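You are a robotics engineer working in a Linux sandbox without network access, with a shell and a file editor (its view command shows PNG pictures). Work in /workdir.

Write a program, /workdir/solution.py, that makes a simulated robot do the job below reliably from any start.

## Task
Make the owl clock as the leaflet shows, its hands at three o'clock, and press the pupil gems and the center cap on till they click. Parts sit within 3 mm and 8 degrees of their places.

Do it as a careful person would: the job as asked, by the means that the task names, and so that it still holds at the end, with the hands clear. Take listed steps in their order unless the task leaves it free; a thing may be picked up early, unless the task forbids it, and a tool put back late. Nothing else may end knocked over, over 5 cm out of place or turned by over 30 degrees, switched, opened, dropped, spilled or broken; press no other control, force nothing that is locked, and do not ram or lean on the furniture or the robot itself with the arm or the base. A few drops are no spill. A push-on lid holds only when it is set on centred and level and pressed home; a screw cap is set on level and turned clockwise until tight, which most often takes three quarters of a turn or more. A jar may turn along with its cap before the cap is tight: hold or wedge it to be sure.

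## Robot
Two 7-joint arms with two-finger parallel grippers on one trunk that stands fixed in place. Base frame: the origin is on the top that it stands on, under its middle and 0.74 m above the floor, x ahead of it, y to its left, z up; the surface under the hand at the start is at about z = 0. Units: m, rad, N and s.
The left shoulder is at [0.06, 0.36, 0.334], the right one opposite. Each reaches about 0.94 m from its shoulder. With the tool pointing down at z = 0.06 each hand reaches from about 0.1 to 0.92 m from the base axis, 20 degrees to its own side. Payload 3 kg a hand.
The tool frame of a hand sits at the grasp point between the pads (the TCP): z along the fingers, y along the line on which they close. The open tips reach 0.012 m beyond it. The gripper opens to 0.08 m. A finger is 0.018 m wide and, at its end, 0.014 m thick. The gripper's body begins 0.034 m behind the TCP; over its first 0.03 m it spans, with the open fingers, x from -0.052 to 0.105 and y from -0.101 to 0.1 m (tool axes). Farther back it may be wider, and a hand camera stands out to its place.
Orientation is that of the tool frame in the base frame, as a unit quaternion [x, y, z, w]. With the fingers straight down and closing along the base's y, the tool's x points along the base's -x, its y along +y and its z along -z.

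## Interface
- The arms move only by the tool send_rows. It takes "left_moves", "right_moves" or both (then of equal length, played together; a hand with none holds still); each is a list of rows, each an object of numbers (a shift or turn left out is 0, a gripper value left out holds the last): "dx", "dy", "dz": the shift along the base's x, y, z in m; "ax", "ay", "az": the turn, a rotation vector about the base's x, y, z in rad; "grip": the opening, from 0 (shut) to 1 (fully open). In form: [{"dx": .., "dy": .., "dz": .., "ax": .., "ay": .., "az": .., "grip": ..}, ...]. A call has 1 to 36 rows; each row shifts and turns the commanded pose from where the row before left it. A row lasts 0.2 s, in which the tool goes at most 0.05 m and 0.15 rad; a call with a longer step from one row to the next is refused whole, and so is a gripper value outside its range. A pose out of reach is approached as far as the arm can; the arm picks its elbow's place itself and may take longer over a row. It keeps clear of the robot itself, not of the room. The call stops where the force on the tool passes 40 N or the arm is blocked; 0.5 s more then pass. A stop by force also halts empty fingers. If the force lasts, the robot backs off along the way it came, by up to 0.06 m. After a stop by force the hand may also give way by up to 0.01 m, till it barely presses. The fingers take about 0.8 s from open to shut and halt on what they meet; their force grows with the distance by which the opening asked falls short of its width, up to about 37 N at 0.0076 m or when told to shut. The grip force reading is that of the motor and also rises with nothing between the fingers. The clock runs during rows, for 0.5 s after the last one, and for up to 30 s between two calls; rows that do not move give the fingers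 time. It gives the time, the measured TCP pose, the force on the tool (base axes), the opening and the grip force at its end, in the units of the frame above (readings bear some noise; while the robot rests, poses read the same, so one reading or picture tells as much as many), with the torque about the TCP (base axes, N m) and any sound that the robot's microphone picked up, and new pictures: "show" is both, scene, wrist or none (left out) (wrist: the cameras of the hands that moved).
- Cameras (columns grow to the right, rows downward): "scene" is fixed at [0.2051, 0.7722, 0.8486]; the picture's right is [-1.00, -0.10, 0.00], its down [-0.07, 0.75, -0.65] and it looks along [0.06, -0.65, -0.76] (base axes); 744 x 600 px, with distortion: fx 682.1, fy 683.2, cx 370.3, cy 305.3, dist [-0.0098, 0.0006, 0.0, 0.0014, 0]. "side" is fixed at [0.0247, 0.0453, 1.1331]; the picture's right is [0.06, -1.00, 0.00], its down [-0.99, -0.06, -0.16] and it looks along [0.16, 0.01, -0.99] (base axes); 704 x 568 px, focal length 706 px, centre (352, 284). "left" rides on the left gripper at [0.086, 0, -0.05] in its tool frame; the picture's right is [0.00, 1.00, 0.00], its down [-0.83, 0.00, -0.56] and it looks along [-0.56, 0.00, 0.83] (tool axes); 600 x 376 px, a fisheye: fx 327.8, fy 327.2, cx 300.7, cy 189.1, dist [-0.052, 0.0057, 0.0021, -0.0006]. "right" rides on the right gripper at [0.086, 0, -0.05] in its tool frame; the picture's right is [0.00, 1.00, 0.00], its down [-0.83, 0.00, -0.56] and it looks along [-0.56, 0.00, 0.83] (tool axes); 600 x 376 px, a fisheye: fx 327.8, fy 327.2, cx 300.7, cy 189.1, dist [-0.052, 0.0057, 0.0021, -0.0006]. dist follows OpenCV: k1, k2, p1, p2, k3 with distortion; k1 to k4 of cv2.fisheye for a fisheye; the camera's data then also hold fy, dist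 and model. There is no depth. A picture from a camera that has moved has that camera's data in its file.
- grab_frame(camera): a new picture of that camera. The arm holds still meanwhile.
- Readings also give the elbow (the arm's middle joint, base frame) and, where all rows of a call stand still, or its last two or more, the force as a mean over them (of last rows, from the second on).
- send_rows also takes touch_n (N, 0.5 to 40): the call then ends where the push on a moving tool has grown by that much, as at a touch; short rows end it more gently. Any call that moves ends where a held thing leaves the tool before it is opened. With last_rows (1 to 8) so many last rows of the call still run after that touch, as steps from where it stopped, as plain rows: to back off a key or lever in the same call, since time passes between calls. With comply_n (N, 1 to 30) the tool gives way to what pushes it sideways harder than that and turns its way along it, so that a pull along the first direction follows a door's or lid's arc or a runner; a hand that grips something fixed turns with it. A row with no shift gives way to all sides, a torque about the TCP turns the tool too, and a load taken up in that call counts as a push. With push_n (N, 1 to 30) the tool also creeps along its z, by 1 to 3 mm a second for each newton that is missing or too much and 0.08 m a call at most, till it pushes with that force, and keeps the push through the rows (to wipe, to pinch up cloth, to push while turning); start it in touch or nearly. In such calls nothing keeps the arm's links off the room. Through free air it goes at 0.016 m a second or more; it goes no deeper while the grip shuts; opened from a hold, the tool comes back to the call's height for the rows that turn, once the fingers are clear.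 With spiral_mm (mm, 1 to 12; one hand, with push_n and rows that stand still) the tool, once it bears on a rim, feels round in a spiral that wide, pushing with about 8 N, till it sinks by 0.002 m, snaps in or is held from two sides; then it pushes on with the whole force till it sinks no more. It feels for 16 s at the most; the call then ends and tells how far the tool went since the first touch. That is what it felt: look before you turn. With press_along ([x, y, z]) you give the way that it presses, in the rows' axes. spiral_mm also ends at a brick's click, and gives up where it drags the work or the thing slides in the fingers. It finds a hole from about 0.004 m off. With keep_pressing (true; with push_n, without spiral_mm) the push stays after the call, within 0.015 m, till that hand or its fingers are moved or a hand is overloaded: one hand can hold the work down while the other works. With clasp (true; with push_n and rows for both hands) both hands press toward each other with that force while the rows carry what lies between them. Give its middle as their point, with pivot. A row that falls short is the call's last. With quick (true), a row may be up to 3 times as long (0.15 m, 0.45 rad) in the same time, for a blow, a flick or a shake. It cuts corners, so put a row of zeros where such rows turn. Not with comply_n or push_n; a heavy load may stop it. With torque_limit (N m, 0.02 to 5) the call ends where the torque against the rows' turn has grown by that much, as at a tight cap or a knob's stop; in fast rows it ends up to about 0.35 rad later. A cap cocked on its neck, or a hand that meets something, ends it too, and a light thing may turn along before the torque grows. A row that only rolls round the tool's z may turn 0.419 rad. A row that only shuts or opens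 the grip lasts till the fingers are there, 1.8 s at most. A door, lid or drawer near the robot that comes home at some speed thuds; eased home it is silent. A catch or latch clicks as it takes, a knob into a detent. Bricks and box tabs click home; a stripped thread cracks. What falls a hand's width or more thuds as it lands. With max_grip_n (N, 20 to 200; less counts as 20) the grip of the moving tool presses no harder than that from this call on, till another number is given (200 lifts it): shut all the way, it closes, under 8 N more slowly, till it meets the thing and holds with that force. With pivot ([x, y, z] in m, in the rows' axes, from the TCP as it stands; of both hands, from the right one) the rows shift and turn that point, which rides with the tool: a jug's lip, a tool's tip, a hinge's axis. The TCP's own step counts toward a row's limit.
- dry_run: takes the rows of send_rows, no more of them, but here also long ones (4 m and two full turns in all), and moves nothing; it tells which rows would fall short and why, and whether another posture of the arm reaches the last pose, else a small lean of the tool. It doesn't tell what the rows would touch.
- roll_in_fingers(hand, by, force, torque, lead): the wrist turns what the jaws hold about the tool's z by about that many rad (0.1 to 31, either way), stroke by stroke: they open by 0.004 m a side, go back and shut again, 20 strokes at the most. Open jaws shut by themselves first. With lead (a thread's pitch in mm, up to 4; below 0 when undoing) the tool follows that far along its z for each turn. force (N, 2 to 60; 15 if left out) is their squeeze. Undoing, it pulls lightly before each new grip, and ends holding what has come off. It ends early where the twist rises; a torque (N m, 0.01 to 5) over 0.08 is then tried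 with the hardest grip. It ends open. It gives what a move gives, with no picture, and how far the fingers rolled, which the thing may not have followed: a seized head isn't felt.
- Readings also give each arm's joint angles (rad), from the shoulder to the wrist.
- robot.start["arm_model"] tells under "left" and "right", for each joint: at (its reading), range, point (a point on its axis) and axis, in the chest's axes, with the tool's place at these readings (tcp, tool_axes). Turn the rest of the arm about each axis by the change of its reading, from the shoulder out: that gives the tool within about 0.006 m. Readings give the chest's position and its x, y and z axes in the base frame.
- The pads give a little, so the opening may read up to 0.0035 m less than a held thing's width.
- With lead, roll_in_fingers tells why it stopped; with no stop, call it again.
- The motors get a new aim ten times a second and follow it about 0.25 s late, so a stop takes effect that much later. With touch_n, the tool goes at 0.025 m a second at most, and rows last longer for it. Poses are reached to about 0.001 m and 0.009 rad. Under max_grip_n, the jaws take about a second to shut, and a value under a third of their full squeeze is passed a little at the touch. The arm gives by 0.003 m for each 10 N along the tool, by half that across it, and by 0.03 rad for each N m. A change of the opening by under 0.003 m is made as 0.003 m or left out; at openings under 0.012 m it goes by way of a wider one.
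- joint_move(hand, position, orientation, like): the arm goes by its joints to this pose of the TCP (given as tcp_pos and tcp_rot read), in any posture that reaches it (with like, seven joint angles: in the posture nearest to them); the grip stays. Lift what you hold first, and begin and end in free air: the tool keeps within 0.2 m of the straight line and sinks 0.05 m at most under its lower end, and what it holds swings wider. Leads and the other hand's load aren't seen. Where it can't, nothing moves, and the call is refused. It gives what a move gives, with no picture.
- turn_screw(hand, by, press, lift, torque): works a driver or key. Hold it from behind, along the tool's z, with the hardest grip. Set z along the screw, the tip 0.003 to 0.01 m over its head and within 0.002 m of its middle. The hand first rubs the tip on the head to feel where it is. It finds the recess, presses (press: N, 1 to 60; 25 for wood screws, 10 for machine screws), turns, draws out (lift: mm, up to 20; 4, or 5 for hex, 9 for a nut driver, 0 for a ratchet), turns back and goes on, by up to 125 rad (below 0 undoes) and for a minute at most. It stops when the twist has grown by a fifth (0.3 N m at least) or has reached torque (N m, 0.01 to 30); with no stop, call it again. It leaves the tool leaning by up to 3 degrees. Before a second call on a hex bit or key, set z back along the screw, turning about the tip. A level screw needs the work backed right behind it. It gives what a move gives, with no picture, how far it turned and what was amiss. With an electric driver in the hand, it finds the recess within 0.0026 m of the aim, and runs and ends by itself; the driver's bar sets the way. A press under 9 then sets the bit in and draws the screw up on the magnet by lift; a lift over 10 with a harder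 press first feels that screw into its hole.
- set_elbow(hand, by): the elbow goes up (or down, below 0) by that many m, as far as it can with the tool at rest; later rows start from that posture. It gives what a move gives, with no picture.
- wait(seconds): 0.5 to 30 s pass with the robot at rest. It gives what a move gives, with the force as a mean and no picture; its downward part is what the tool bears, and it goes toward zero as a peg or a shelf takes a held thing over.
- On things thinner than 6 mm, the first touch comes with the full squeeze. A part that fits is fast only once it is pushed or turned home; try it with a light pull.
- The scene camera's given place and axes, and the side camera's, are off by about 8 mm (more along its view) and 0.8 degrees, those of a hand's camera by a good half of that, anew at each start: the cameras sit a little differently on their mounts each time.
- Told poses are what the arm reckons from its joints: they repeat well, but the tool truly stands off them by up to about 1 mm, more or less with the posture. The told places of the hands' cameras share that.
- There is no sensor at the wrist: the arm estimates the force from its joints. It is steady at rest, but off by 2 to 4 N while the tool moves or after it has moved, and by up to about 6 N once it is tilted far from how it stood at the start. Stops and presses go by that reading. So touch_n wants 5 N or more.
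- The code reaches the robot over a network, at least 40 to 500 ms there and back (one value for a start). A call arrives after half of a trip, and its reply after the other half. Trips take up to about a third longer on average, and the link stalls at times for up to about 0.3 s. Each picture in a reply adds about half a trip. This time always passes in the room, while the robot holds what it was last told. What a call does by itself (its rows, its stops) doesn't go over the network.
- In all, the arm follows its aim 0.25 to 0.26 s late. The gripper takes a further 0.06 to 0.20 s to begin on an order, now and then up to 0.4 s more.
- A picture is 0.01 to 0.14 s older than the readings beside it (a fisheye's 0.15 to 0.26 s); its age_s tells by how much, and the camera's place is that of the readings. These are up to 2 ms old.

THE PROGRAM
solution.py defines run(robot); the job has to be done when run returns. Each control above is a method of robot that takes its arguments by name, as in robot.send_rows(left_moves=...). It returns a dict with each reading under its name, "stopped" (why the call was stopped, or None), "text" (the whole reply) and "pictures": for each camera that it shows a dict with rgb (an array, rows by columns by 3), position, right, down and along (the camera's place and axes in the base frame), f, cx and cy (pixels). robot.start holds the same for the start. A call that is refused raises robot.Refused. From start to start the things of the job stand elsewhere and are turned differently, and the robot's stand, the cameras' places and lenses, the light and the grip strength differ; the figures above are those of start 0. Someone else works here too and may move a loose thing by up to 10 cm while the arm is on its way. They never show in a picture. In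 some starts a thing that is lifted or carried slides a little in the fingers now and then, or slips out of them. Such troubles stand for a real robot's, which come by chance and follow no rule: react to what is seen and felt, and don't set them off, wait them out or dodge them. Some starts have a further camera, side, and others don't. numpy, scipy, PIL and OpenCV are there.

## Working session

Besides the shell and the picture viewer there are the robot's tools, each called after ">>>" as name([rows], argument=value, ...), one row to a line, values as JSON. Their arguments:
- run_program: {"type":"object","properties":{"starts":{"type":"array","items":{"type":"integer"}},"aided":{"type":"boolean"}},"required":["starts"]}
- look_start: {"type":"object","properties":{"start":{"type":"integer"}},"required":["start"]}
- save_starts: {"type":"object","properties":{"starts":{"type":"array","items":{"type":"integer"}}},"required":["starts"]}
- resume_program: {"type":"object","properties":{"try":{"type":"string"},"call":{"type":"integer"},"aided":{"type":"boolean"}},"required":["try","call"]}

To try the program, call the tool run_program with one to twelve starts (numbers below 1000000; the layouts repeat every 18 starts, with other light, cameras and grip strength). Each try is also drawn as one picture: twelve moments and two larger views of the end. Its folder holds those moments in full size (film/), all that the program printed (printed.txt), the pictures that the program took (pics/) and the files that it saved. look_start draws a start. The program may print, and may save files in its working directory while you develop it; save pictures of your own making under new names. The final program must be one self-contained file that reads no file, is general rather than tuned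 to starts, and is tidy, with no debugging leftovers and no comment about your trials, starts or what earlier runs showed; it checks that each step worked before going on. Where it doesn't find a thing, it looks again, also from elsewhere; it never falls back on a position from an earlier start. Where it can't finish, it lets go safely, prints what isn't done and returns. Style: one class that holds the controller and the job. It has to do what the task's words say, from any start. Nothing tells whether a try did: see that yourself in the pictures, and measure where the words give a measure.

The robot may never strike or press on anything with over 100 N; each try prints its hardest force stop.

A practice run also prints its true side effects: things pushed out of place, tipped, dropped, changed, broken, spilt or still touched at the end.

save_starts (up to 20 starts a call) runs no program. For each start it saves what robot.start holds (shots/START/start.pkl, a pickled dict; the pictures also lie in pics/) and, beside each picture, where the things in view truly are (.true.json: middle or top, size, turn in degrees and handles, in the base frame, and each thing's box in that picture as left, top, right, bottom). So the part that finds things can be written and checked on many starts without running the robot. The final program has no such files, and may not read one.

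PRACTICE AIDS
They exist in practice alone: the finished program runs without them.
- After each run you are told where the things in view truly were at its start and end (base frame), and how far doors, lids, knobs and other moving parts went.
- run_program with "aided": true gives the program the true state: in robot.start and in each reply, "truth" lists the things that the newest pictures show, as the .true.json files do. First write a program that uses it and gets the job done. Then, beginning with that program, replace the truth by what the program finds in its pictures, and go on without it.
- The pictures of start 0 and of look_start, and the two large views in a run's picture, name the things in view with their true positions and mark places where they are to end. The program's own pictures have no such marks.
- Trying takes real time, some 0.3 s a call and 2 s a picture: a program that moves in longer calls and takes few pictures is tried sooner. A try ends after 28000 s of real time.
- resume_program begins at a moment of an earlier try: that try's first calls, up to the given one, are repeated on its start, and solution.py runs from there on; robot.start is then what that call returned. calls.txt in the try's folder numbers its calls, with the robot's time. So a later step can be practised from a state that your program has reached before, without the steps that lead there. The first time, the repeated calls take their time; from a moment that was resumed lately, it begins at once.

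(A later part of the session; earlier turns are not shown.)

```bash
cd /workdir && cat src/75_find.py src/80_plan.py
```

```text
    # ------------------------------------------------------------------ finding things

    def spread_over(self, pictures, look, points):
        """The pictures' mean cue at a grid of points; where none shows a point, the mean of all."""
        total, count = np.zeros((2, *points.shape[:2]), np.float32)
        for picture in pictures:
            pixels = self.project(picture, points)
            shown = self.sample(1 - self.blind(picture), pixels)
            total += shown * self.cue(picture, look, self.sample(picture.rgb, pixels))
            count += shown
        return np.where(count > 0, total / np.maximum(count, 1), total.sum() / max(count.sum(), 1))

    def spot(self, model, level, pictures, headings):
        """Where a large flat thing is, roughly, by matching its plan with the pictures."""
        cell, corner = 3 * MM, np.array([-0.05, -0.6])
        grid = np.dstack([*(np.mgrid[:250, :430] * cell + corner[:, None, None]), np.full((250, 430), level)])
        seen, best = self.spread_over(pictures, model[0][0], grid), []
        for heading in headings:
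            pose = self.pose(axes=self.turn(z=heading))
            extent = self.placed(pose, np.vstack(model[0][1]))[:, :2]
            low, shape = extent.min(0) - 0.015, (np.ptp(extent, axis=0) / cell + 10).astype(int)
            plan = sum(sign * self.plan_view(solids, pose, cell, low, shape).astype(np.float32)
                       for sign, (_, solids) in zip((1, -1), model))
            _, match, _, at = cv2.minMaxLoc(cv2.matchTemplate(seen, plan, cv2.TM_CCOEFF_NORMED))
            best.append((match, self.moved(pose, [*(corner + cell * np.array(at[::-1]) - low), level])))
        return max(best, key=lambda option: option[0])[1]

    def whereabouts(self, part, picture):
        return picture.tool @ part.hold if part is self.held else part.pose

    @staticmethod
    def alike(look, other):
        """Whether two colours are near enough in hue to be taken for one another."""
        return look in COLOURS and other in COLOURS and np.cos(np.radians(COLOURS[look][0] - COLOURS[other][0])) > 0.3

    def cover(self, picture, height, but=None):
        """The pixels in which things that stand higher than `height` may hide something."""
        mask = np.zeros_like(picture.rim)
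        for part in self.parts:
            pose = self.whereabouts(part, picture)
            if part is not but and pose[2, 3] + 8 * MM > height:
                mask |= self.shadow(picture, part.kind.solids, pose, 3)
        if DIAL_TOP - 5 * MM > height:
            mask |= self.shadow(picture, self.body[0][1], self.owl, 3)
        return mask

    def fit_owl(self, pictures, pose, reaches=(10, 5, 3, 2)):
        """Measures the owl's pose anew; false if the pictures don't show it there."""
        cover = [self.cover(picture, DIAL_TOP) for picture in pictures]
        fit = self.fit(self.body, self.laid(pose, DIAL_TOP), pictures, FLAT * [1, 1, 2, 1, 1, 1], reaches, cover)
        if fit.support > 0.55 and fit.points > 80:
            self.owl = fit.pose
            for part in self.parts:
                part.pose = self.owl @ self.seat(part.step) if part.step else part.pose
        return self.owl is fit.pose

    def fit_part(self, part, pose, pictures, slack, reaches=(10, 5, 3, 2), axes=np.eye(3)):
        cover = [self.cover(picture, pose[2, 3] + 4 * MM, part) for picture in pictures]
        slack = slack * ([1, 1, 1, 0.3, 0.3, 0.01] if part.kind.round else 1)
        return self.fit(part.kind.model, pose, pictures, slack, reaches, cover, axes)

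    def spot_owl(self, picture):
        pose = self.spot(self.body, DIAL_TOP, [picture], np.radians(np.arange(-180, 180, 10)))
        return self.fit_owl([picture], pose, (14, 8, 5, 3, 2))

    def spot_board(self, pictures):
        """Measures the board and the leaflet's ends, and takes the board's colour to balance the cameras."""
        slab = [self.solid(self.box(-160, 160, -330, 330), 0)]
        model = [("pale", slab)]
        pose = self.spot(model, BOARD_TOP, pictures, [0.0])
        cover = [self.cover(picture, 0) for picture in pictures]
        self.board = Record(solids=slab, pose=self.fit(model, pose, pictures, FLAT * [1, 1, 0.1, 1, 1, 0.1], cover=cover).pose)
        self.wall = self.board.pose[1, 3] - WALL_DISTANCE
        y, z = np.meshgrid(np.arange(-0.7, 0.8, 0.005), [0.02, 0.035, 0.05, 0.065])
        pale = self.spread_over(pictures, "pale", np.dstack([LEAFLET_FOOT + 0.008 + z / LEAFLET_SLOPE, y, z])).mean(0)
        run = np.convolve(pale - pale.mean(), np.ones(round(LEAFLET_WIDTH / 0.005)), "same")
        middle = y[0, np.where(np.abs(y[0] - self.board.pose[1, 3]) < 0.15, run, -np.inf).argmax()]
        self.leaflet = middle + np.array([-1, 1]) * (LEAFLET_WIDTH / 2 + 0.01)

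    def balance(self, picture):
        """Sets a camera's colour gains so that the board round the owl has its usual colour."""
        pixels = self.project(picture, self.placed(self.board.pose, self.solid(self.circle(125, count=200), 0)))[None]
        shown = self.sample(1 - (self.blind(picture) | self.cover(picture, 0)), pixels) > 0
        if shown.sum() > 20:
            white = np.median(self.sample(picture.rgb, pixels)[shown], 0) / BOARD_COLOUR
            self.gains[picture.hand] = white.mean() / white

    def blobs(self, picture, kind, but=None):
        """Patches of a kind's colour and about its size that no other known thing accounts for."""
        cue = self.cue(picture, kind.look, picture.rgb)
        if kind.look == "dark":
            cue -= cv2.morphologyEx(cue, cv2.MORPH_OPEN, np.ones((75, 75))) + 0.6
        known = self.blind(picture)
        if kind.look == "dark":
            known |= self.cover(picture, -1, but)
        if kind.look in ("dark", "gold", "orange", "yellow"):
            known |= self.shadow(picture, self.body[-1][1], self.owl, 3)
        for part in self.parts:
            if part is not but and self.alike(kind.look, part.kind.look):
                known |= self.shadow(picture, part.kind.solids, self.whereabouts(part, picture), 2)
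        count, labels, stats, middles = cv2.connectedComponentsWithStats((cue > 0.5).astype(np.uint8) & ~known)
        lens, found = self.camera(picture)[:3, 3], []
        for label, ray in zip(range(1, count), self.rays(picture, middles[1:])):
            reach = (lens[2] - 0.012) / max(-ray[2], 1e-3)
            place, size = lens + reach * ray, stats[label, 4] * (reach / picture.focal[0]) ** 2 / kind.area
            on_table = -0.1 < place[0] < LEAFLET_FOOT + 0.01 and abs(place[1] - self.board.pose[1, 3]) < TABLE_REACH
            if 0.35 < size < 2.2 and reach < 0.7 and on_table:
                mask = labels == label
                if kind.look != "dark" or self.cue(picture, "coloured", np.median(picture.rgb[mask], 0)) < 0.5:
                    found.append(Record(picture=picture, mask=mask.astype(np.uint8), lens=lens, ray=ray, place=place))
        return found

    def level(self, place):
        """The height of the table or the board at a place."""
        local = self.placed(np.linalg.inv(self.board.pose), place)
        return BOARD_TOP if (np.abs(local[:2]) < self.board.solids[0].max(0)[:2]).all() else 0.0

    def recognise(self, kind, blobs, but=None):
        """The pose that best explains these blobs of one part: lying flat, unless it clearly lies otherwise."""
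        across = [np.eye(3) - np.outer(blob.ray, blob.ray) for blob in blobs]
        middle = np.linalg.solve(sum(across) + 0.01 * np.outer(UP, UP), sum(a @ b.lens for a, b in zip(across, blobs)) + 0.01 * 0.012 * UP)
        leans = [(0, 0)] + [(0.4, 0), (-0.4, 0), (0, 0.4), (0, -0.4), (0.9, 0), (-0.9, 0), (1.57, 0), (-1.57, 0)] * (len(blobs) > 1)
        headings = np.radians(np.arange(0, 180 if kind.round else 360, 12))
        turns = np.array([self.turn(z=heading) @ self.turn(*lean) for lean in leans for heading in headings])
        misfit = np.zeros(len(turns))
        for blob in blobs:
            pixels = self.project(blob.picture, middle + (kind.cloud - kind.middle) @ turns.transpose(0, 2, 1)).astype(np.float32)
            outline = max(cv2.findContours(blob.mask, cv2.RETR_EXTERNAL, cv2.CHAIN_APPROX_NONE)[0], key=len)[:, 0]
            outline = outline[::len(outline) // 40 + 1].astype(np.float32)
            misfit += self.sample(cv2.distanceTransform(1 - blob.mask, cv2.DIST_L2, 3), pixels).mean(1)
            misfit += np.sqrt(((pixels[:, :, None] - outline) ** 2).sum(3).min(1)).mean(1)
        pictures = [blob.picture for blob in blobs]
        cover = [self.cover(picture, middle[2] - 2 * MM, but) for picture in pictures]

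        def best(order, tries, flat):
            fits, tried = [], []
            for turn in turns[order]:
                if len(fits) < tries and all(np.trace(turn.T @ other) < 2.7 for other in tried):
                    tried.append(turn)
                    pose = self.pose(middle - turn @ kind.middle, turn)
                    pose[2, 3] = self.level(middle) if flat else pose[2, 3]
                    fits.append(self.fit(kind.model, pose, pictures, FLAT if flat else ANY_WAY, (8, 5, 3, 2), cover))
                    fits[-1].flat = flat
            return max(fits, key=lambda fit: fit.support)

        flat = best(np.argsort(misfit[:len(headings)]), 1 if kind.round else 3, True)
        if len(blobs) == 1 or flat.support > 0.93:
            return flat
        free = best(np.argsort(misfit), 4, False)
        free.pose[2, 3] -= min(self.placed(free.pose, kind.skin)[:, 2].min() + MM, 0)
        if self.lean(free.pose) < 0.04:
            free.pose, free.flat = self.laid(free.pose, free.pose[2, 3]), True
        return free if free.support > flat.support + (0.15 if kind.round else 0.06) else flat

    def shows(self, picture, part):
        """How much of a part's colour is where it is believed to be, or nan if that place isn't well in view."""
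        clear = self.shadow(picture, part.kind.model[0][1], part.pose)
        whole = clear.sum()
        clear &= ~(self.blind(picture) | self.cover(picture, part.pose[2, 3] + 4 * MM, part))
        if clear.sum() < max(0.7 * whole, 150):
            return np.nan
        cue = self.cue(picture, part.kind.look, picture.rgb[clear > 0])
        if part.kind.look == "dark":
            around = self.shadow(picture, part.kind.solids, part.pose, 12) > clear
            cue -= np.percentile(self.cue(picture, "dark", picture.rgb[around]), 20) + 0.4
        return (cue > 0.4).mean()

    def notice(self, picture, least=0.4):
        """Forgets loose parts that have left their place, and takes in missing ones that the picture shows."""
        for part in [part for part in self.parts if not part.step and part is not self.held]:
            if self.shows(picture, part) < 0.15:
                self.forget(part)
        for name, kind in self.kinds.items():
            if self.missing(name):
                fits = [self.recognise(kind, [blob]) for blob in self.blobs(picture, kind)[:6]]
                for fit in sorted(fits, key=lambda fit: -fit.support)[:self.missing(name)]:
                    if fit.support > least * (1 + self.doubts(fit.pose)):
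                        self.parts.append(Record(name=name, kind=kind, pose=fit.pose, flat=True, step=None))

    def doubts(self, pose):
        """How often a part was looked for in vain at about this place."""
        return sum(np.linalg.norm(place - pose[:3, 3]) < 0.02 for place in self.doubted)

    def missing(self, name):
        return sum(step.name == name for step in STEPS) - sum(part.name == name for part in self.parts)

    def loose(self, name):
        return [part for part in self.parts if part.name == name and not part.step]

    def forget(self, part):
        self.parts = [other for other in self.parts if other is not part]

    # ------------------------------------------------------------------ choosing a grasp

    def seat(self, step):
        """Where a step's part belongs, in the owl's frame."""
        return self.pose(np.array(step.place) * MM, self.turn(z=np.radians(step.turn)))

    @staticmethod
    def stances(heading, pitch, roll=0.0):
        """Tool poses at the origin, fingers down, turned by these angles; a pitch above 0 lifts the camera."""
        angles = np.column_stack(np.broadcast_arrays(heading, roll, pitch))
        poses = np.tile(np.eye(4), (len(angles), 1, 1))
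        poses[:, :3, :3] = Rotation.from_euler("ZXY", angles).as_matrix() @ DOWN
        return poses

    def terrain(self, middle, but=None, cell=MM, half=0.18):
        """A map of the heights round a place, with all that is known but one part."""
        corner, shape = middle[:2] - half, (round(2 * half / cell),) * 2
        x, y = np.mgrid[:shape[0], :shape[1]] * cell + corner[:, None, None]
        heights = np.where((y > self.leaflet[0]) & (y < self.leaflet[1]), np.maximum(x - LEAFLET_FOOT, 0) * LEAFLET_SLOPE, 0)
        things = [(self.board.solids, self.board.pose)] + [(solids, self.owl) for _, solids in (self.body[0], *self.body[-2:])]
        for solids, pose in things + [(part.kind.solids, part.pose) for part in self.parts if part is not but]:
            for solid in solids:
                heights = np.maximum(heights, self.plan_view([solid], pose, cell, corner, shape) * self.placed(pose, solid)[:, 2].max())
        return Record(corner=corner, cell=cell, heights=heights.astype(np.float32))

    def headroom(self, terrain, poses, points, margin):
        """For each pose, the least height of these points over all that lies within a margin of them."""
        size = 2 * round(margin / terrain.cell) + 1
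        heights = cv2.dilate(terrain.heights, cv2.getStructuringElement(cv2.MORPH_ELLIPSE, (size, size)))
        points = points @ poses[:, :3, :3].transpose(0, 2, 1) + poses[:, None, :3, 3]
        cells = np.clip(np.round((points[..., :2] - terrain.corner) / terrain.cell).astype(int), 0, len(heights) - 1)
        return (points[..., 2] - heights[cells[..., 0], cells[..., 1]]).min(1)

    def gripper_room(self, terrain, poses, widths):
        """How far the gripper could sink from each pose, with its fingers round a part of that width."""
        across = [-9, -4.5, 0, 4.5, 9]
        finger = np.vstack([self.lattice(across, [-3, 1, 5, 9, 12], [TIP / MM]), self.lattice(across, [-3, 8, 18], [-10]),
                            self.lattice([-11, 0, 11], [0, 14, 27], [-32])]) * MM
        fingers = finger + (np.reshape(widths, (-1, 1, 1)) / 2 + JAW_GAP) * np.array([0, 1, 0])
        body = np.vstack([self.lattice(np.linspace(-32, 32, 5), np.linspace(-101, 101, 14), [-34]),
                          self.lattice([-52], [-40, -20, 0, 20, 40], [-55]), self.lattice([72, 88, 105], [-20, 0, 20], [-36])]) * MM
        return np.minimum(self.headroom(terrain, poses, np.concatenate([fingers, fingers * [1, -1, 1]], 1), 2 * MM),
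                          self.headroom(terrain, poses, body, 7 * MM) - 4 * MM)

    def grasps(self, part):
        """Ways to hold a part where it lies, cheapest first; an exact one holds it truly enough to set it on its seat."""
        kind = part.kind
        walls = self.placed(part.pose, np.concatenate([kind.walls, kind.walls[:, ::-1]]))
        levellings, lifts = [0] if part.flat else [0, 0.35, 0.7], [0, 2 * MM]
        grip, pitch, slide, levelling, lift = self.lattice(range(len(walls)), PITCHES, np.array([0, 4, -4, 7, -7]) * MM, levellings, lifts).T
        walls = walls[grip.astype(int)]
        span = walls[:, 1, 0] - walls[:, 0, 0]
        widths = np.linalg.norm(span, axis=1)
        slant, heading = np.arcsin(np.clip(span[:, 2] / widths, -1, 1)), np.arctan2(-span[:, 0], span[:, 1])
        poses = self.stances(heading, pitch, slant * (1 - levelling))
        corner = np.c_[np.sign(pitch) * -PAD * np.minimum(np.abs(pitch) / 0.8, 1) + slide, 0 * pitch, np.full(len(grip), TIP)]
        depth = np.maximum(WALL / 2 - TIP_GAP - PAD * np.abs(np.sin(pitch)) * (1 - np.abs(pitch)), 0.6 * WALL * np.sin(self.lean(part.pose)))
        poses[:, :3, 3] = walls.mean((1, 2)) - UP * depth[:, None] - np.einsum("nij,nj->ni", poses[:, :3, :3], corner)
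        poses[:, 2, 3] += np.maximum(0.8 * TIP_GAP - self.gripper_room(self.terrain(part.pose[:3, 3], part), poses, widths), 0) + lift

        def local(points):
            return (points - poses[:, None, :3, 3]) @ poses[:, :3, :3]

        pad = local(walls.reshape(len(grip), -1, 3))
        held = ((np.abs(pad[..., 0]) < PAD) & (pad[..., 2] < TIP - MM)).reshape(len(grip), 2, -1).mean(2).min(1)
        skin = np.abs(local(self.placed(part.pose, kind.skin)) - [0, 0, TIP - 0.03])
        fouled = ((skin[..., 0] < PAD + 1.2 * MM) & (skin[..., 2] < 0.0305) & (skin[..., 1] > widths[:, None] / 2 + 3.5 * MM)).any(1)
        true = grip % len(kind.walls) < kind.true_grips
        costs = 1.5 * np.abs(pitch) + 150 * np.abs(slide) + 5 * np.maximum(0.7 - held, 0) + np.abs(slant) * (1 + 4 * levelling) + 200 * lift + ~true
        costs[fouled | (held < 0.35) | (np.abs(slant) > 0.7)] = np.inf
        variants = len(levellings) * len(lifts)
        best = costs.reshape(-1, variants).argmin(1) + np.arange(0, len(grip), variants)
        best = best[np.argsort(costs[best])][:np.isfinite(costs[best]).sum()]
        exact = true & (np.abs(pitch) < 0.36) & (np.abs(slide) < 5 * MM) & part.flat
        return [Record(pose=poses[k], width=widths[k], cost=costs[k], exact=exact[k],
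                       hold=np.linalg.inv(poses[k]) @ self.moved(part.pose, (0, 0, 0), -slant[k] * levelling[k] * self.turn(z=heading[k])[:, 0]))
                for k in best]

    def ways(self, hand, options):
        """The options (each with a tool pose and a cost) that an arm can come straight down to, easiest first."""
        if not options:
            return []
        poses = np.array([option.pose for option in options])
        low, strain = self.postures(hand, poses)
        poses[:, 2, 3] = np.maximum(poses[:, 2, 3] + 0.06, TRAVEL_HEIGHT)
        high, arrived = self.solve(hand, poses, low, 15)
        strain = np.where(arrived, np.maximum(strain, self.strain(hand, high)), np.inf)
        ways = [Record(**vars(option), hand=hand, above=high[k], total=option.cost + strain[k] + self.setbacks(hand, option.pose))
                for k, option in enumerate(options) if strain[k] < CRAMPED]
        return sorted(ways, key=lambda way: way.total)

    def seatings(self, part, grasp, step):
        """Tool poses that set a part, held so, on its seat."""
        seat = self.owl @ self.seat(step)
        poses = np.array([seat @ self.pose(axes=self.turn(z=turn)) @ np.linalg.inv(grasp.hold) for turn in (HEADINGS if part.kind.round else [0])])
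        room = self.gripper_room(self.terrain(seat[:3, 3], part), poses, grasp.width)
        return [Record(pose=pose, cost=0.1 * (1 + pose[0, 0])) for pose in poses[room > 0.2 * TIP_GAP]]

    def clearings(self, part):
        """A few roomy places on the board, in easy reach, where the part can be laid down, with their maps."""
        terrain = self.terrain(self.board.pose[:3, 3], part, 4 * MM, 0.36)
        room = cv2.distanceTransform((np.abs(terrain.heights - self.board.pose[2, 3]) < MM).astype(np.uint8), cv2.DIST_L2, 5) * 4 * MM
        x, y = np.mgrid[:len(room), :len(room)] * 4 * MM + terrain.corner[:, None, None]
        reach = np.linalg.norm(part.kind.skin, axis=1).max()
        worth, places = np.minimum(room, reach + 0.035) - 0.15 * np.abs(x - 0.33) - 0.04 * np.abs(y), []
        for _ in range(2):
            at = np.unravel_index(worth.argmax(), worth.shape)
            places.append(np.array([x[at], y[at], self.board.pose[2, 3]]))
            worth[np.hypot(x - x[at], y - y[at]) < 0.08] = -1
        return [(place, self.terrain(place, part)) for place in places]

    def layings(self, part, grasp, step, clearings):
        """Tool poses that lay a part, held so, on the board: face up if it can be, and turned much as on the owl."""
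        heading, pitch = self.lattice(HEADINGS, PITCHES).T
        poses = self.stances(heading, pitch)
        lying = poses @ grasp.hold
        lean = np.arccos(np.clip(lying[:, 2, 2], -1, 1))
        askew = np.abs(np.angle(np.exp(1j * (np.arctan2(lying[:, 1, 0], lying[:, 0, 0]) - self.heading(self.owl @ self.seat(step))))))
        costs = 3 * lean + 5 * (lean > 0.9) + 0.3 * np.abs(pitch) + 0.2 * askew * (not part.kind.round) + 0.1 * (1 + poses[:, 0, 0])
        lowest = (part.kind.skin @ lying[:, 2, :3].T).min(0) + lying[:, 2, 3]
        options = []
        for place, terrain in clearings:
            poses[:, :3, 3] = place - np.c_[lying[:, :2, 3], lowest]
            drop = -np.minimum(self.gripper_room(terrain, poses, grasp.width) - 0.3 * TIP_GAP,
                               self.headroom(terrain, poses @ grasp.hold, part.kind.skin, 8 * MM))
            options += [Record(pose=self.moved(poses[k], UP * drop[k]), cost=costs[k] + 200 * drop[k]) for k in np.flatnonzero(drop < 7 * MM)]
        return sorted(options, key=lambda option: option.cost)[:16]

    def plan(self, part, step, detour):
        """The easiest grasp that takes the part to its seat or, at the cost `detour`, to a better place on the board."""
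        grasps, clearings, best, least = self.grasps(part), self.clearings(part), None, np.inf
        for batch in (grasps[first:first + 24] for first in range(0, len(grasps), 24)):
            picks = [way for hand in HANDS if batch[0].cost < least for way in self.ways(hand, batch)]
            for pick in sorted(picks, key=lambda pick: pick.total + 0.3 * (pick.hand != self.active))[:8]:
                for final in (True, False)[not pick.exact:]:
                    cost = pick.total + 0.3 * (pick.hand != self.active) + detour * (not final)
                    if cost + 0.15 < least:
                        options = self.seatings(part, pick, step) if final else self.layings(part, pick, step, clearings)
                        cost += min((way.total for way in self.ways(pick.hand, options)), default=np.inf)
                        if cost < least:
                            best, least = Record(**vars(pick), final=final), cost
        return best

    def setbacks(self, hand, pose):
        """An added cost for poses like those that this arm failed to reach."""
        return 3 * sum(arm == hand and np.linalg.norm(self.offset(failed, pose) * [1, 1, 1, 0.15, 0.15, 0.15]) < 0.04
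                       for arm, failed in self.failures)
```

```bash
cd /workdir && cat src/82_look.py src/85_job.py src/99_run.py
```

```text
    # ------------------------------------------------------------------ looking

    def look(self, place, distance, hands=HANDS, unlike=(), slant=0.4):
        """A picture of a place, from a side and with a turn of the hand unlike those of earlier pictures; or None."""
        heading, pitch, far = self.lattice(HEADINGS, [-0.1, 0.15, 0.4, 0.7], [distance, distance + 0.06]).T
        poses = self.stances(heading, pitch)
        gaze = poses[:, :3, :3] @ GAZE
        poses[:, :3, 3] = place - gaze * far[:, None] - poses[:, :3, :3] @ LENS
        poses[:, 2, 3] = np.maximum(poses[:, 2, 3], TRAVEL_HEIGHT)
        costs = 2 * np.abs(np.arccos(-gaze[:, 2]) - slant) + 8 * (far - distance)
        for earlier in unlike:
            costs += 8 * np.maximum(0.5 - np.arccos(np.clip(gaze @ earlier.told[:3, 2], -1, 1)), 0)
            costs += 0.5 * np.maximum(poses[:, :3, 1] @ earlier.tool[:3, 1], 0)
        ways = []
        for hand in [self.active] if self.held else hands:
            angles, strain = self.postures(hand, poses)
            effort = 0.1 * np.abs(angles - self.joints(hand)).max(1) if hand == self.active else 0.6
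            ways += [Record(total=total, hand=hand, above=angles[k], pose=poses[k])
                     for k, total in enumerate(costs + strain + effort) if np.isfinite(total)]
        for _ in ways[:6]:
            way = min(ways, key=lambda way: way.total + self.setbacks(way.hand, way.pose))
            if self.reach(way):
                return self.snap(way.hand)
        return None

    def find_owl(self, hands=HANDS):
        """Looks for the owl from several places; the picture that shows it, or None."""
        pictures = []
        for y in (0.05 if self.owl is None else self.owl[1, 3], 0.2, -0.1, 0.35, -0.25):
            picture = self.look(np.array([0.32, y, 0.0]), 0.4, hands, pictures[-1:], 0.15)
            if picture is not None:
                pictures.append(picture)
                if self.spot_owl(picture):
                    return picture
        return None

    def calibrate(self, hand):
        """Measures how a camera sits on its hand, from four sides of the owl."""
        for _ in range(4):
            pictures = []
            for distance, slant in ((0.2, 0.3), (0.16, 0.55), (0.16, 0.55), (0.17, 0.4)):
                pictures += filter(None, [self.look(self.placed(self.owl, [0.02, 0, 0]), distance, [hand], pictures, slant)])
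            if len(pictures) > 2 and self.spot_owl(pictures[-1]):
                start = self.laid(self.owl, DIAL_TOP)
                fit = self.fit(self.body, start, pictures, FLAT, (20, 12, 6, 3, 2, 2), calibrate=True)
                if min(fit.shares) > 0.6:
                    self.owl = fit.pose
                    return True
            self.mount[hand] = np.zeros(6)
            self.find_owl([hand])
        return False

    def survey(self):
        """Finds the owl and the board, calibrates both cameras and takes stock of the parts."""
        first = self.find_owl(["left"])
        if first is None:
            return False
        self.spot_board([first])
        for hand, side in zip(HANDS, (1, -1)):
            if not self.calibrate(hand):
                return False
            places = self.board.pose[:3, 3] + np.array([[-0.05, 0, 0], [0, 0.22 * side, 0]])
            pictures = list(filter(None, [self.look(place, 0.36, [hand], slant=0.15) for place in places]))
            if hand == "left":
                self.spot_board(pictures)
            for picture in pictures:
                self.balance(picture)
                self.notice(picture)
        return True

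    def search(self, name, near):
        """Looks for a missing part near a place and all over the table, then again with the owl slid away from there."""
        places = [near] + [self.board.pose[:3, 3] + [x, y, 0] for x in (0.02, -0.19) for y in (0, 0.25, -0.25)]
        seen = [[] for _ in places]
        for again, least in enumerate((0.25, 0.05)):
            if again:
                way = near - self.owl[:3, 3]
                self.make_room(self.owl[None, :3, 3] + 0.07 * way / max(np.linalg.norm(way), 0.07))
            for place, pictures in zip(places, seen):
                picture = self.look(place * [1, 1, 0], 0.28, unlike=pictures, slant=0.2)
                if picture is not None:
                    pictures.append(picture)
                    self.keep_track(picture, least)
                    if self.loose(name):
                        return

    def keep_track(self, picture, least=0.4):
        """Brings the owl and the loose parts up to date with a picture."""
        in_view = self.sample(1 - self.blind(picture), self.project(picture, self.owl[None, None, :3, 3])).any()
        if in_view and not self.fit_owl([picture], self.owl):
            self.spot_owl(picture)
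        self.notice(picture, least)

    def inspect(self, part):
        """Measures how a part lies from two close views; forgets it if it isn't there."""
        blobs, pictures, least = [], [], max(0.7 - 0.1 * self.doubts(part.pose), 0.5)
        for _ in range(4):
            place = blobs[-1].place if blobs else self.placed(part.pose, part.kind.middle)
            picture = self.look(place, 0.18, [pictures[0].hand] if len(pictures) == 1 else HANDS, pictures)
            if picture is None:
                continue
            pictures.append(picture)
            near = sorted(self.blobs(picture, part.kind, part), key=lambda blob: np.linalg.norm(blob.place - place))
            blobs = blobs[-1:] + near[:1] if near and np.linalg.norm(near[0].place - place) < 0.13 else []
            if len(blobs) == 2:
                fit = self.recognise(part.kind, blobs, part)
                if fit.support > least:
                    part.pose, part.flat = fit.pose, fit.flat
                    self.keep_track(picture)
                    return True
            elif not blobs and len(pictures) > 1:
                break
        self.doubted.append(part.pose[:3, 3])
        self.forget(part)
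        return False

    def blade_turn(self, part, seat, picture):
        """How far from its seat's direction the picture shows a clock hand's blade; 0 if it shows none."""
        blade = self.solid(self.lattice(np.linspace(15, 27, 7), [-2, 0, 2]), 1.6)
        turns = np.radians(np.arange(-180, 180, 3))
        points = np.array([self.placed(self.moved(seat, 0, UP * turn), blade) for turn in turns])
        cue = self.cue(picture, part.kind.look, self.sample(picture.rgb, self.project(picture, points))).mean(1)
        return turns[(cue - 0.001 * np.abs(turns)).argmax()] * (cue.max() > 0.6)

    def seated(self, part, step, picture):
        """Whether the picture shows the part down on its seat; notes how far it is turned there."""
        if picture is None or not self.fit_owl([picture], self.owl):
            return False
        seat = self.owl @ self.seat(step)
        turn = self.blade_turn(part, seat, picture) if step.name in POINTERS else 0
        fit = self.fit_part(part, self.moved(seat, 0, UP * turn), [picture], PEGGED, (6, 3, 2))
        off = self.offset(self.moved(seat, 0, UP * turn), fit.pose)
        part.askew = turn + off[5]
        borne_out = fit.points > 15 and fit.support > (0.3 if step.click and part.fast else 0.6)
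        return borne_out and np.linalg.norm(off[:3]) < 2.5 * MM and np.linalg.norm(off[3:5]) < 0.09

    def confirm(self, part, step):
        """Checks a part that was just put on, if need be from another side too, and counts it as fitted if it is home."""
        first = self.snap(self.active)
        if self.seated(part, step, first) or self.seated(part, step, self.look(part.pose[:3, 3], 0.18, unlike=[first], slant=0.6)):
            part.step, part.pose = step, self.owl @ self.seat(step)
        return part.step is step

    # ------------------------------------------------------------------ handling a part

    def approach(self, hand, goal, stride=0.02, touch=12):
        """Moves on till a touch, and makes up for part of what the tool stood off."""
        self.aim[hand] = self.moved(self.aim[hand], 0.6 * self.offset(self.aim[hand], self.tool(hand))[:3])
        return self.glide(hand, goal, stride, touch_n=touch)

    def push(self, hand, force, **options):
        self.send(hand, [{}] * 14, push_n=force, press_along=(-UP).tolist(), **options)

    def holding(self):
        return self.held is not None and abs(self.opening(self.active) + SQUEEZE - self.held.width) < 4 * MM

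    def pick(self, part, grasp):
        """Takes the part, watching it on the way down, and lifts it; true if it is held as planned."""
        hand = grasp.hand
        if not self.reach(grasp):
            return False
        self.jaws(hand, grasp.width + 2 * JAW_GAP)
        planned, pictures = part.pose, []
        back = UP - grasp.pose[:3, 1] * grasp.pose[2, 1]
        slack = FLAT if part.flat else ANY_WAY * [1, 1, 0.4, 0.15, 0.15, 1]
        for height in (0.06, 0.025, 0):
            goal = self.moved(part.pose @ np.linalg.inv(planned) @ grasp.pose, back * height)
            if not (self.approach(hand, goal) if pictures else self.glide(hand, goal)):
                self.failures.append((hand, grasp.pose))
                return False
            pictures.append(self.snap(hand))
            fit = self.fit_part(part, self.pose([*part.pose[:2, 3], planned[2, 3]], planned[:3, :3]), pictures, slack, (12, 6, 3, 2))
            if fit.shares[-1] < (0.5 if part.flat else 0.35) and height:
                return False
            part.pose = fit.pose
        steady = slack * [1, 1, 0.01 if part.flat else 1, 3, 3, 1]
        before = self.fit_part(part, part.pose, pictures[-1:], steady, (4, 2))
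        self.jaws(hand, 0)
        picture = self.snap(hand)
        if picture.opening < 4 * MM:
            self.let_go(hand, grasp.width)
            return False
        inward = np.linalg.inv(picture.tool)
        self.held, part.width, part.hold = part, picture.opening + SQUEEZE, inward @ part.pose if part.flat else grasp.hold
        after = self.fit_part(part, picture.tool @ part.hold, [picture], steady, (8, 5, 3, 2))
        if min(before.support, after.support) > 0.4:
            part.hold = inward @ self.moved(after.pose, part.pose[:3, 3] - before.pose[:3, 3])
        part.sight = inward @ self.fit_part(part, after.pose, [picture], SLIDE, (3, 2), picture.tool[:3, :3]).pose
        self.glide(hand, self.moved(self.aim[hand], back * 0.03), 0.01)
        self.rise(hand)
        return self.holding() and abs(part.width - grasp.width) < 3 * MM

    def let_go(self, hand, width):
        """Opens the fingers a little from this width and lifts them clear."""
        if self.held:
            self.held.pose, self.held = self.tool(hand) @ self.held.hold, None
        self.jaws(hand, width + 2 * JAW_GAP)
        self.glide(hand, self.moved(self.aim[hand], UP * 0.049), 0.025)

    def follow_hold(self, picture):
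        """Measures whether the held part has slid in the fingers, and takes that into account; true if it has.

        Of a gem or the cap only two short edges show between the fingers, so both must have moved.
        """
        part = self.held
        expected, axes = picture.tool @ part.sight, picture.tool[:3, :3]
        if part.kind.small:
            misses = self.fit_part(part, expected, [picture], SLIDE / 100, (4,), axes).misses
            if (misses < 2.5).sum() > 0.3 * len(misses):
                return False
        fit = self.fit_part(part, expected, [picture], SLIDE, (14, 8, 4, 2), axes)
        sight = np.linalg.inv(picture.tool) @ fit.pose
        ray = (part.sight[:3, 3] - LENS) / np.linalg.norm(part.sight[:3, 3] - LENS)
        slid = self.offset(self.moved(part.sight, part.sight[:3, :3] @ part.kind.middle), self.moved(sight, sight[:3, :3] @ part.kind.middle))
        plain = np.r_[slid[:3] - 0.65 * ray * (ray @ slid[:3]), slid[3:] * part.kind.area ** 0.5 * 0.4]
        if fit.support < 0.55 or np.linalg.norm(plain) < 0.9 * MM:
            return False
        part.hold, part.sight = sight @ np.linalg.inv(part.sight) @ part.hold, sight
        return True

    def lay(self, step):
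        """Lays the held part down on a clear place of the board or, failing that, on whatever is under it."""
        hand, part = self.active, self.held
        for _ in range(5):
            ways = self.ways(hand, self.layings(part, part, step, self.clearings(part))) if self.holding() else []
            if ways and self.reach(ways[0]) and self.holding():
                picture = self.snap(hand)
                if not self.follow_hold(picture) and self.glide(hand, self.moved(ways[0].pose, UP * 0.05), 0.02):
                    self.approach(hand, self.moved(ways[0].pose, UP * 0.01))
                    self.approach(hand, self.moved(ways[0].pose, -UP * 2 * MM), 0.003, 6)
                    if self.offset(ways[0].pose, self.tool(hand))[2] < 8 * MM:
                        break
                    self.failures.append((hand, ways[0].pose))
        else:
            if self.holding():
                self.approach(hand, self.moved(self.aim[hand], UP * (TIP - self.aim[hand][2, 3])), touch=8)
        self.let_go(hand, part.width)

    def put_on(self, step):
        """Sets the held part on its pegs, pushes it home and lets go; true if it went there."""
        hand, part = self.active, self.held
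        for _ in range(1 if part.kind.small else 4):
            ways = self.ways(hand, self.seatings(part, part, step)) if self.holding() else []
            if ways and self.reach(ways[0]) and self.insert(step, np.linalg.inv(self.owl) @ ways[0].pose @ part.hold):
                self.let_go(hand, part.width)
                return True
        return False

    def insert(self, step, seat):
        """Lines the held part up with a seat on the owl, by eye and if need be by feel, and pushes it down there."""
        hand, part, pictures = self.active, self.held, []
        entry = step.peg * MM - seat[2, 3]

        def tool(height):
            return self.moved(self.owl @ seat @ np.linalg.inv(part.hold), UP * height)

        def short():
            return self.offset(tool(0), self.tool(hand))[2]

        for height in (0.05, entry + 0.014):
            if not self.glide(hand, tool(height), 0.02) or not self.holding():
                return False
            pictures.append(self.snap(hand))
            if self.follow_hold(pictures[-1]) and part.kind.small:
                return False
            if not self.fit_owl(pictures, self.owl):
                self.find_owl()
                return False
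        self.clicked = False
        for height in (entry + 0.007, entry + 0.002):
            if not self.approach(hand, tool(height)) and (self.state["stopped"] or not self.holding()):
                return False
        self.approach(hand, tool(-1.5 * MM), 0.003, 10)
        for again in (False, True):
            if again and self.holding() and short() > 4 * MM and not self.clicked:
                self.push(hand, PUSH_FORCE, spiral_mm=3.5)
            if self.holding() and not (self.clicked if step.click else short() < 2 * MM):
                self.push(hand, PRESS_FORCE if step.click and short() < 4.5 * MM else PUSH_FORCE)
        if self.holding() and (self.clicked or short() < 2.5 * MM):
            return True
        self.glide(hand, self.moved(self.aim[hand], UP * (entry + 0.015)), 0.015)
        return False

    def hover(self, place, headings):
        """Brings a hand over a place, fingers down and with one of these headings; its pose at that place, or None."""
        poses = self.stances(headings, 0)
        poses[:, :3, 3] = place
        options = [Record(pose=pose, cost=0.1 * (1 + pose[0, 0])) for pose in poses]
        ways = [way for hand in HANDS for way in self.ways(hand, options)]
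        way = min(ways, key=lambda way: way.total + (way.hand != self.active), default=None)
        return way.pose if way and self.reach(way) else None

    def press(self, part, step):
        """Presses a part on its seat with the shut fingertips till it clicks, if they feel it there."""
        top = self.placed(self.owl @ self.seat(step), UP * (part.kind.skin[:, 2].max() + TIP))
        for _ in range(2):
            pose = None if self.clicked else self.hover(top, HEADINGS)
            if pose is not None:
                self.jaws(self.active, 0)
                self.approach(self.active, self.moved(pose, UP * 8 * MM))
                self.approach(self.active, self.moved(pose, -UP * 4 * MM), 0.003, 8)
                if self.offset(pose, self.tool(self.active))[2] > -2 * MM:
                    self.push(self.active, PUSH_FORCE)
                    self.push(self.active, PUSH_FORCE + PRESS_FORCE)
                self.glide(self.active, self.moved(self.aim[self.active], UP * 0.049), 0.025)

    def guide(self, place, headings, width, moves):
        """Grips an upright hub or shaft from above, takes it through these shifts and turns, and lets go."""
        pose = self.hover(place, headings)
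        if pose is not None:
            self.jaws(self.active, width + 2 * JAW_GAP)
            if self.glide(self.active, self.moved(pose, UP * 0.035), 0.02) and self.approach(self.active, pose):
                self.jaws(self.active, 0)
                all(self.glide(self.active, self.moved(pose, shift, UP * turn), 0.005, touch_n=20) for shift, turn in moves)
            self.let_go(self.active, width)

    def set_time(self):
        """Turns the clock hands that are on the shaft, by the flats of their hubs, till they point where they should."""
        stack = [part for step in STEPS for part in self.parts if part.step is step and not any(step.place[:2])]
        pointers, pictures = [part for part in stack if part.name in POINTERS], []
        for _ in range(10 * bool(pointers)):
            pictures = list(filter(None, [self.look(self.owl[:3, 3], 0.18, unlike=pictures, slant=0.15)]))
            if not pictures or not all([self.seated(part, part.step, pictures[0]) for part in pointers]):
                continue
            part = next((part for part in pointers if abs(part.askew) > 0.07), None)
            if part is None:
                break
            headings = self.heading(part.pose) + part.askew + HEADINGS[1::2]
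            if part is not pointers[-1]:
                headings = headings[np.abs(np.cos(headings - self.heading(pointers[-1].pose) - pointers[-1].askew)) > 0.85]
            lift = UP * 1.5 * MM * (part is stack[-1])
            self.guide(self.placed(part.pose, UP * (3.3 * MM + TIP)), headings, 18 * MM, [(lift, 0), (lift, -np.clip(part.askew, -1, 1))])

    def make_room(self, points):
        """Slides the owl by its shaft, if it overhangs these points, to where it leaves them and the loose parts free."""
        cell, corner = 2 * MM, self.owl[:2, 3] - 0.5
        gaps = cv2.distanceTransform(1 - self.plan_view(self.body[0][1], self.owl, cell, corner, (500, 500)), cv2.DIST_L2, 5) * cell

        def gap(points, shift):
            cells = np.clip((points[:, :2] - shift[:2] - corner) / cell, 0, 499).astype(int)
            return min(gaps[cells[:, 0], cells[:, 1]].min(), 0.025)

        skins = [self.placed(part.pose, part.kind.skin) for part in self.parts if not part.step]
        home = (self.placed(self.board.pose, OWL_HOME) - self.owl[:3, 3]) * [1, 1, 0]
        shift = max(home + self.solid(self.lattice(np.arange(-45, 20, 15), np.arange(-45, 50, 15)), 0),
                    key=lambda shift: 3 * gap(points, shift) + sum(gap(skin, shift) for skin in skins) - 0.1 * np.linalg.norm(shift - home))
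        if gap(points, 0 * shift) > 0.012 or np.linalg.norm(shift) < 0.012 or self.find_owl() is None:
            return False
        self.guide(self.placed(self.owl, UP * (20 * MM + TIP)), HEADINGS, 8 * MM, [(shift, 0)])
        return self.find_owl() is not None

    def drag(self, part, step):
        """Slides a part that no grasp fits to a better place, under the shut fingertips; false if there is no way to."""
        start, terrain, ends = part.pose, self.terrain(part.pose[:3, 3], part), []
        for shift in self.solid(self.circle(55, count=12), 0):
            track = np.array([self.moved(start, shift * share) for share in np.linspace(0.15, 1.15, 8)])
            if self.headroom(terrain, track, part.kind.skin, MM).min() > -2 * MM:
                part.pose = self.moved(start, shift)
                grasp = self.plan(part, step, 2)
                ends.append((grasp.total if grasp else 10, shift))
        part.pose = start
        heading, pitch, roll = self.lattice(HEADINGS, PITCHES, [0, -0.25, 0.25]).T
        poses = self.stances(heading, pitch, roll)
        edge = np.c_[-PAD * np.sign(pitch), -PAD * np.sign(roll), np.full(len(poses), TIP)]
        poses[:, :3, 3] = self.placed(start, UP * WALL) - np.einsum("nij,nj->ni", poses[:, :3, :3], edge)
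        for _, shift in sorted(ends, key=lambda end: end[0])[:4]:
            after = poses + self.pose(shift) - np.eye(4)
            free = np.flatnonzero(np.minimum(*[self.gripper_room(terrain, at, -JAW_GAP) for at in (poses, after)]) > 3 * MM)
            ways = [way for hand in HANDS * bool(len(free)) for way in self.ways(hand, [
                Record(pose=poses[k], cost=strain + abs(pitch[k]) + 2 * abs(roll[k]))
                for k, strain in zip(free, self.postures(hand, after[free])[1]) if np.isfinite(strain)])]
            way = min(ways, key=lambda way: way.total, default=None)
            if way and self.reach(way):
                self.jaws(way.hand, 0)
                self.glide(way.hand, self.moved(way.pose, UP * 0.025), 0.02)
                self.approach(way.hand, self.moved(way.pose, -UP * 2 * MM), 0.004, 6)
                rows = self.rows(way.hand, self.moved(self.aim[way.hand], shift), 0.004)
                self.send(way.hand, rows, push_n=8, press_along=(-UP).tolist())
                self.rise(way.hand)
                part.pose = self.moved(start, shift)
                return True
        return False

    # ------------------------------------------------------------------ the job

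    def do_step(self, step):
        """Brings one part to its seat, by way of the board if need be; true once it is seen there."""
        near, detour = self.owl[:3, 3], 2.0
        for _ in range(14):
            if not self.loose(step.name):
                self.search(step.name, near)
            if not self.loose(step.name):
                return False
            goal = self.placed(self.owl, self.seat(step)[:3, 3])
            part = min(self.loose(step.name), key=lambda part: np.linalg.norm(part.pose[:3, 3] - goal))
            found = self.inspect(part)
            grasp = self.plan(part, step, detour) if found else None
            if grasp is None or grasp.total > AWKWARD:
                if self.make_room(self.placed(part.pose, part.kind.skin)) or found and self.drag(part, step):
                    grasp = None
            if grasp and self.pick(part, grasp) and grasp.final and self.put_on(step):
                if step.click and not self.clicked:
                    self.press(part, step)
                part.fast = self.clicked or not step.click
                if self.confirm(part, step):
                    return True
            elif self.held:
                self.lay(step)
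                detour += 2
            near = part.pose[:3, 3]
        return False

    def unfinished(self):
        """The steps whose parts have not clicked, or that no view of the owl shows truly on their seats."""
        unseen, pictures = [part for part in self.parts if part.step], []
        for _ in range(4):
            if unseen:
                picture = self.look(unseen[0].pose[:3, 3], 0.2, unlike=pictures, slant=0.5)
                pictures += filter(None, [picture])
                unseen = [part for part in unseen if not self.seated(part, part.step, picture)]
        done = [part.step for part in self.parts
                if part.step and part.fast and abs(part.askew) < 0.12 and all(part is not other for other in unseen)]
        return [step for step in STEPS if step not in done]

    def build(self):
        """Does the leaflet's steps in their order, checks the clock and takes the hands away."""
        if self.survey():
            for step in STEPS:
                if not self.do_step(step):
                    break
                self.set_time()
        left = self.unfinished()
        print("Not done: " + ", ".join(step.name for step in left) if left else "The owl clock is made.")
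        for hand in HANDS:
            self.park(hand)


def run(robot):
    OwlClock(robot).build()
```

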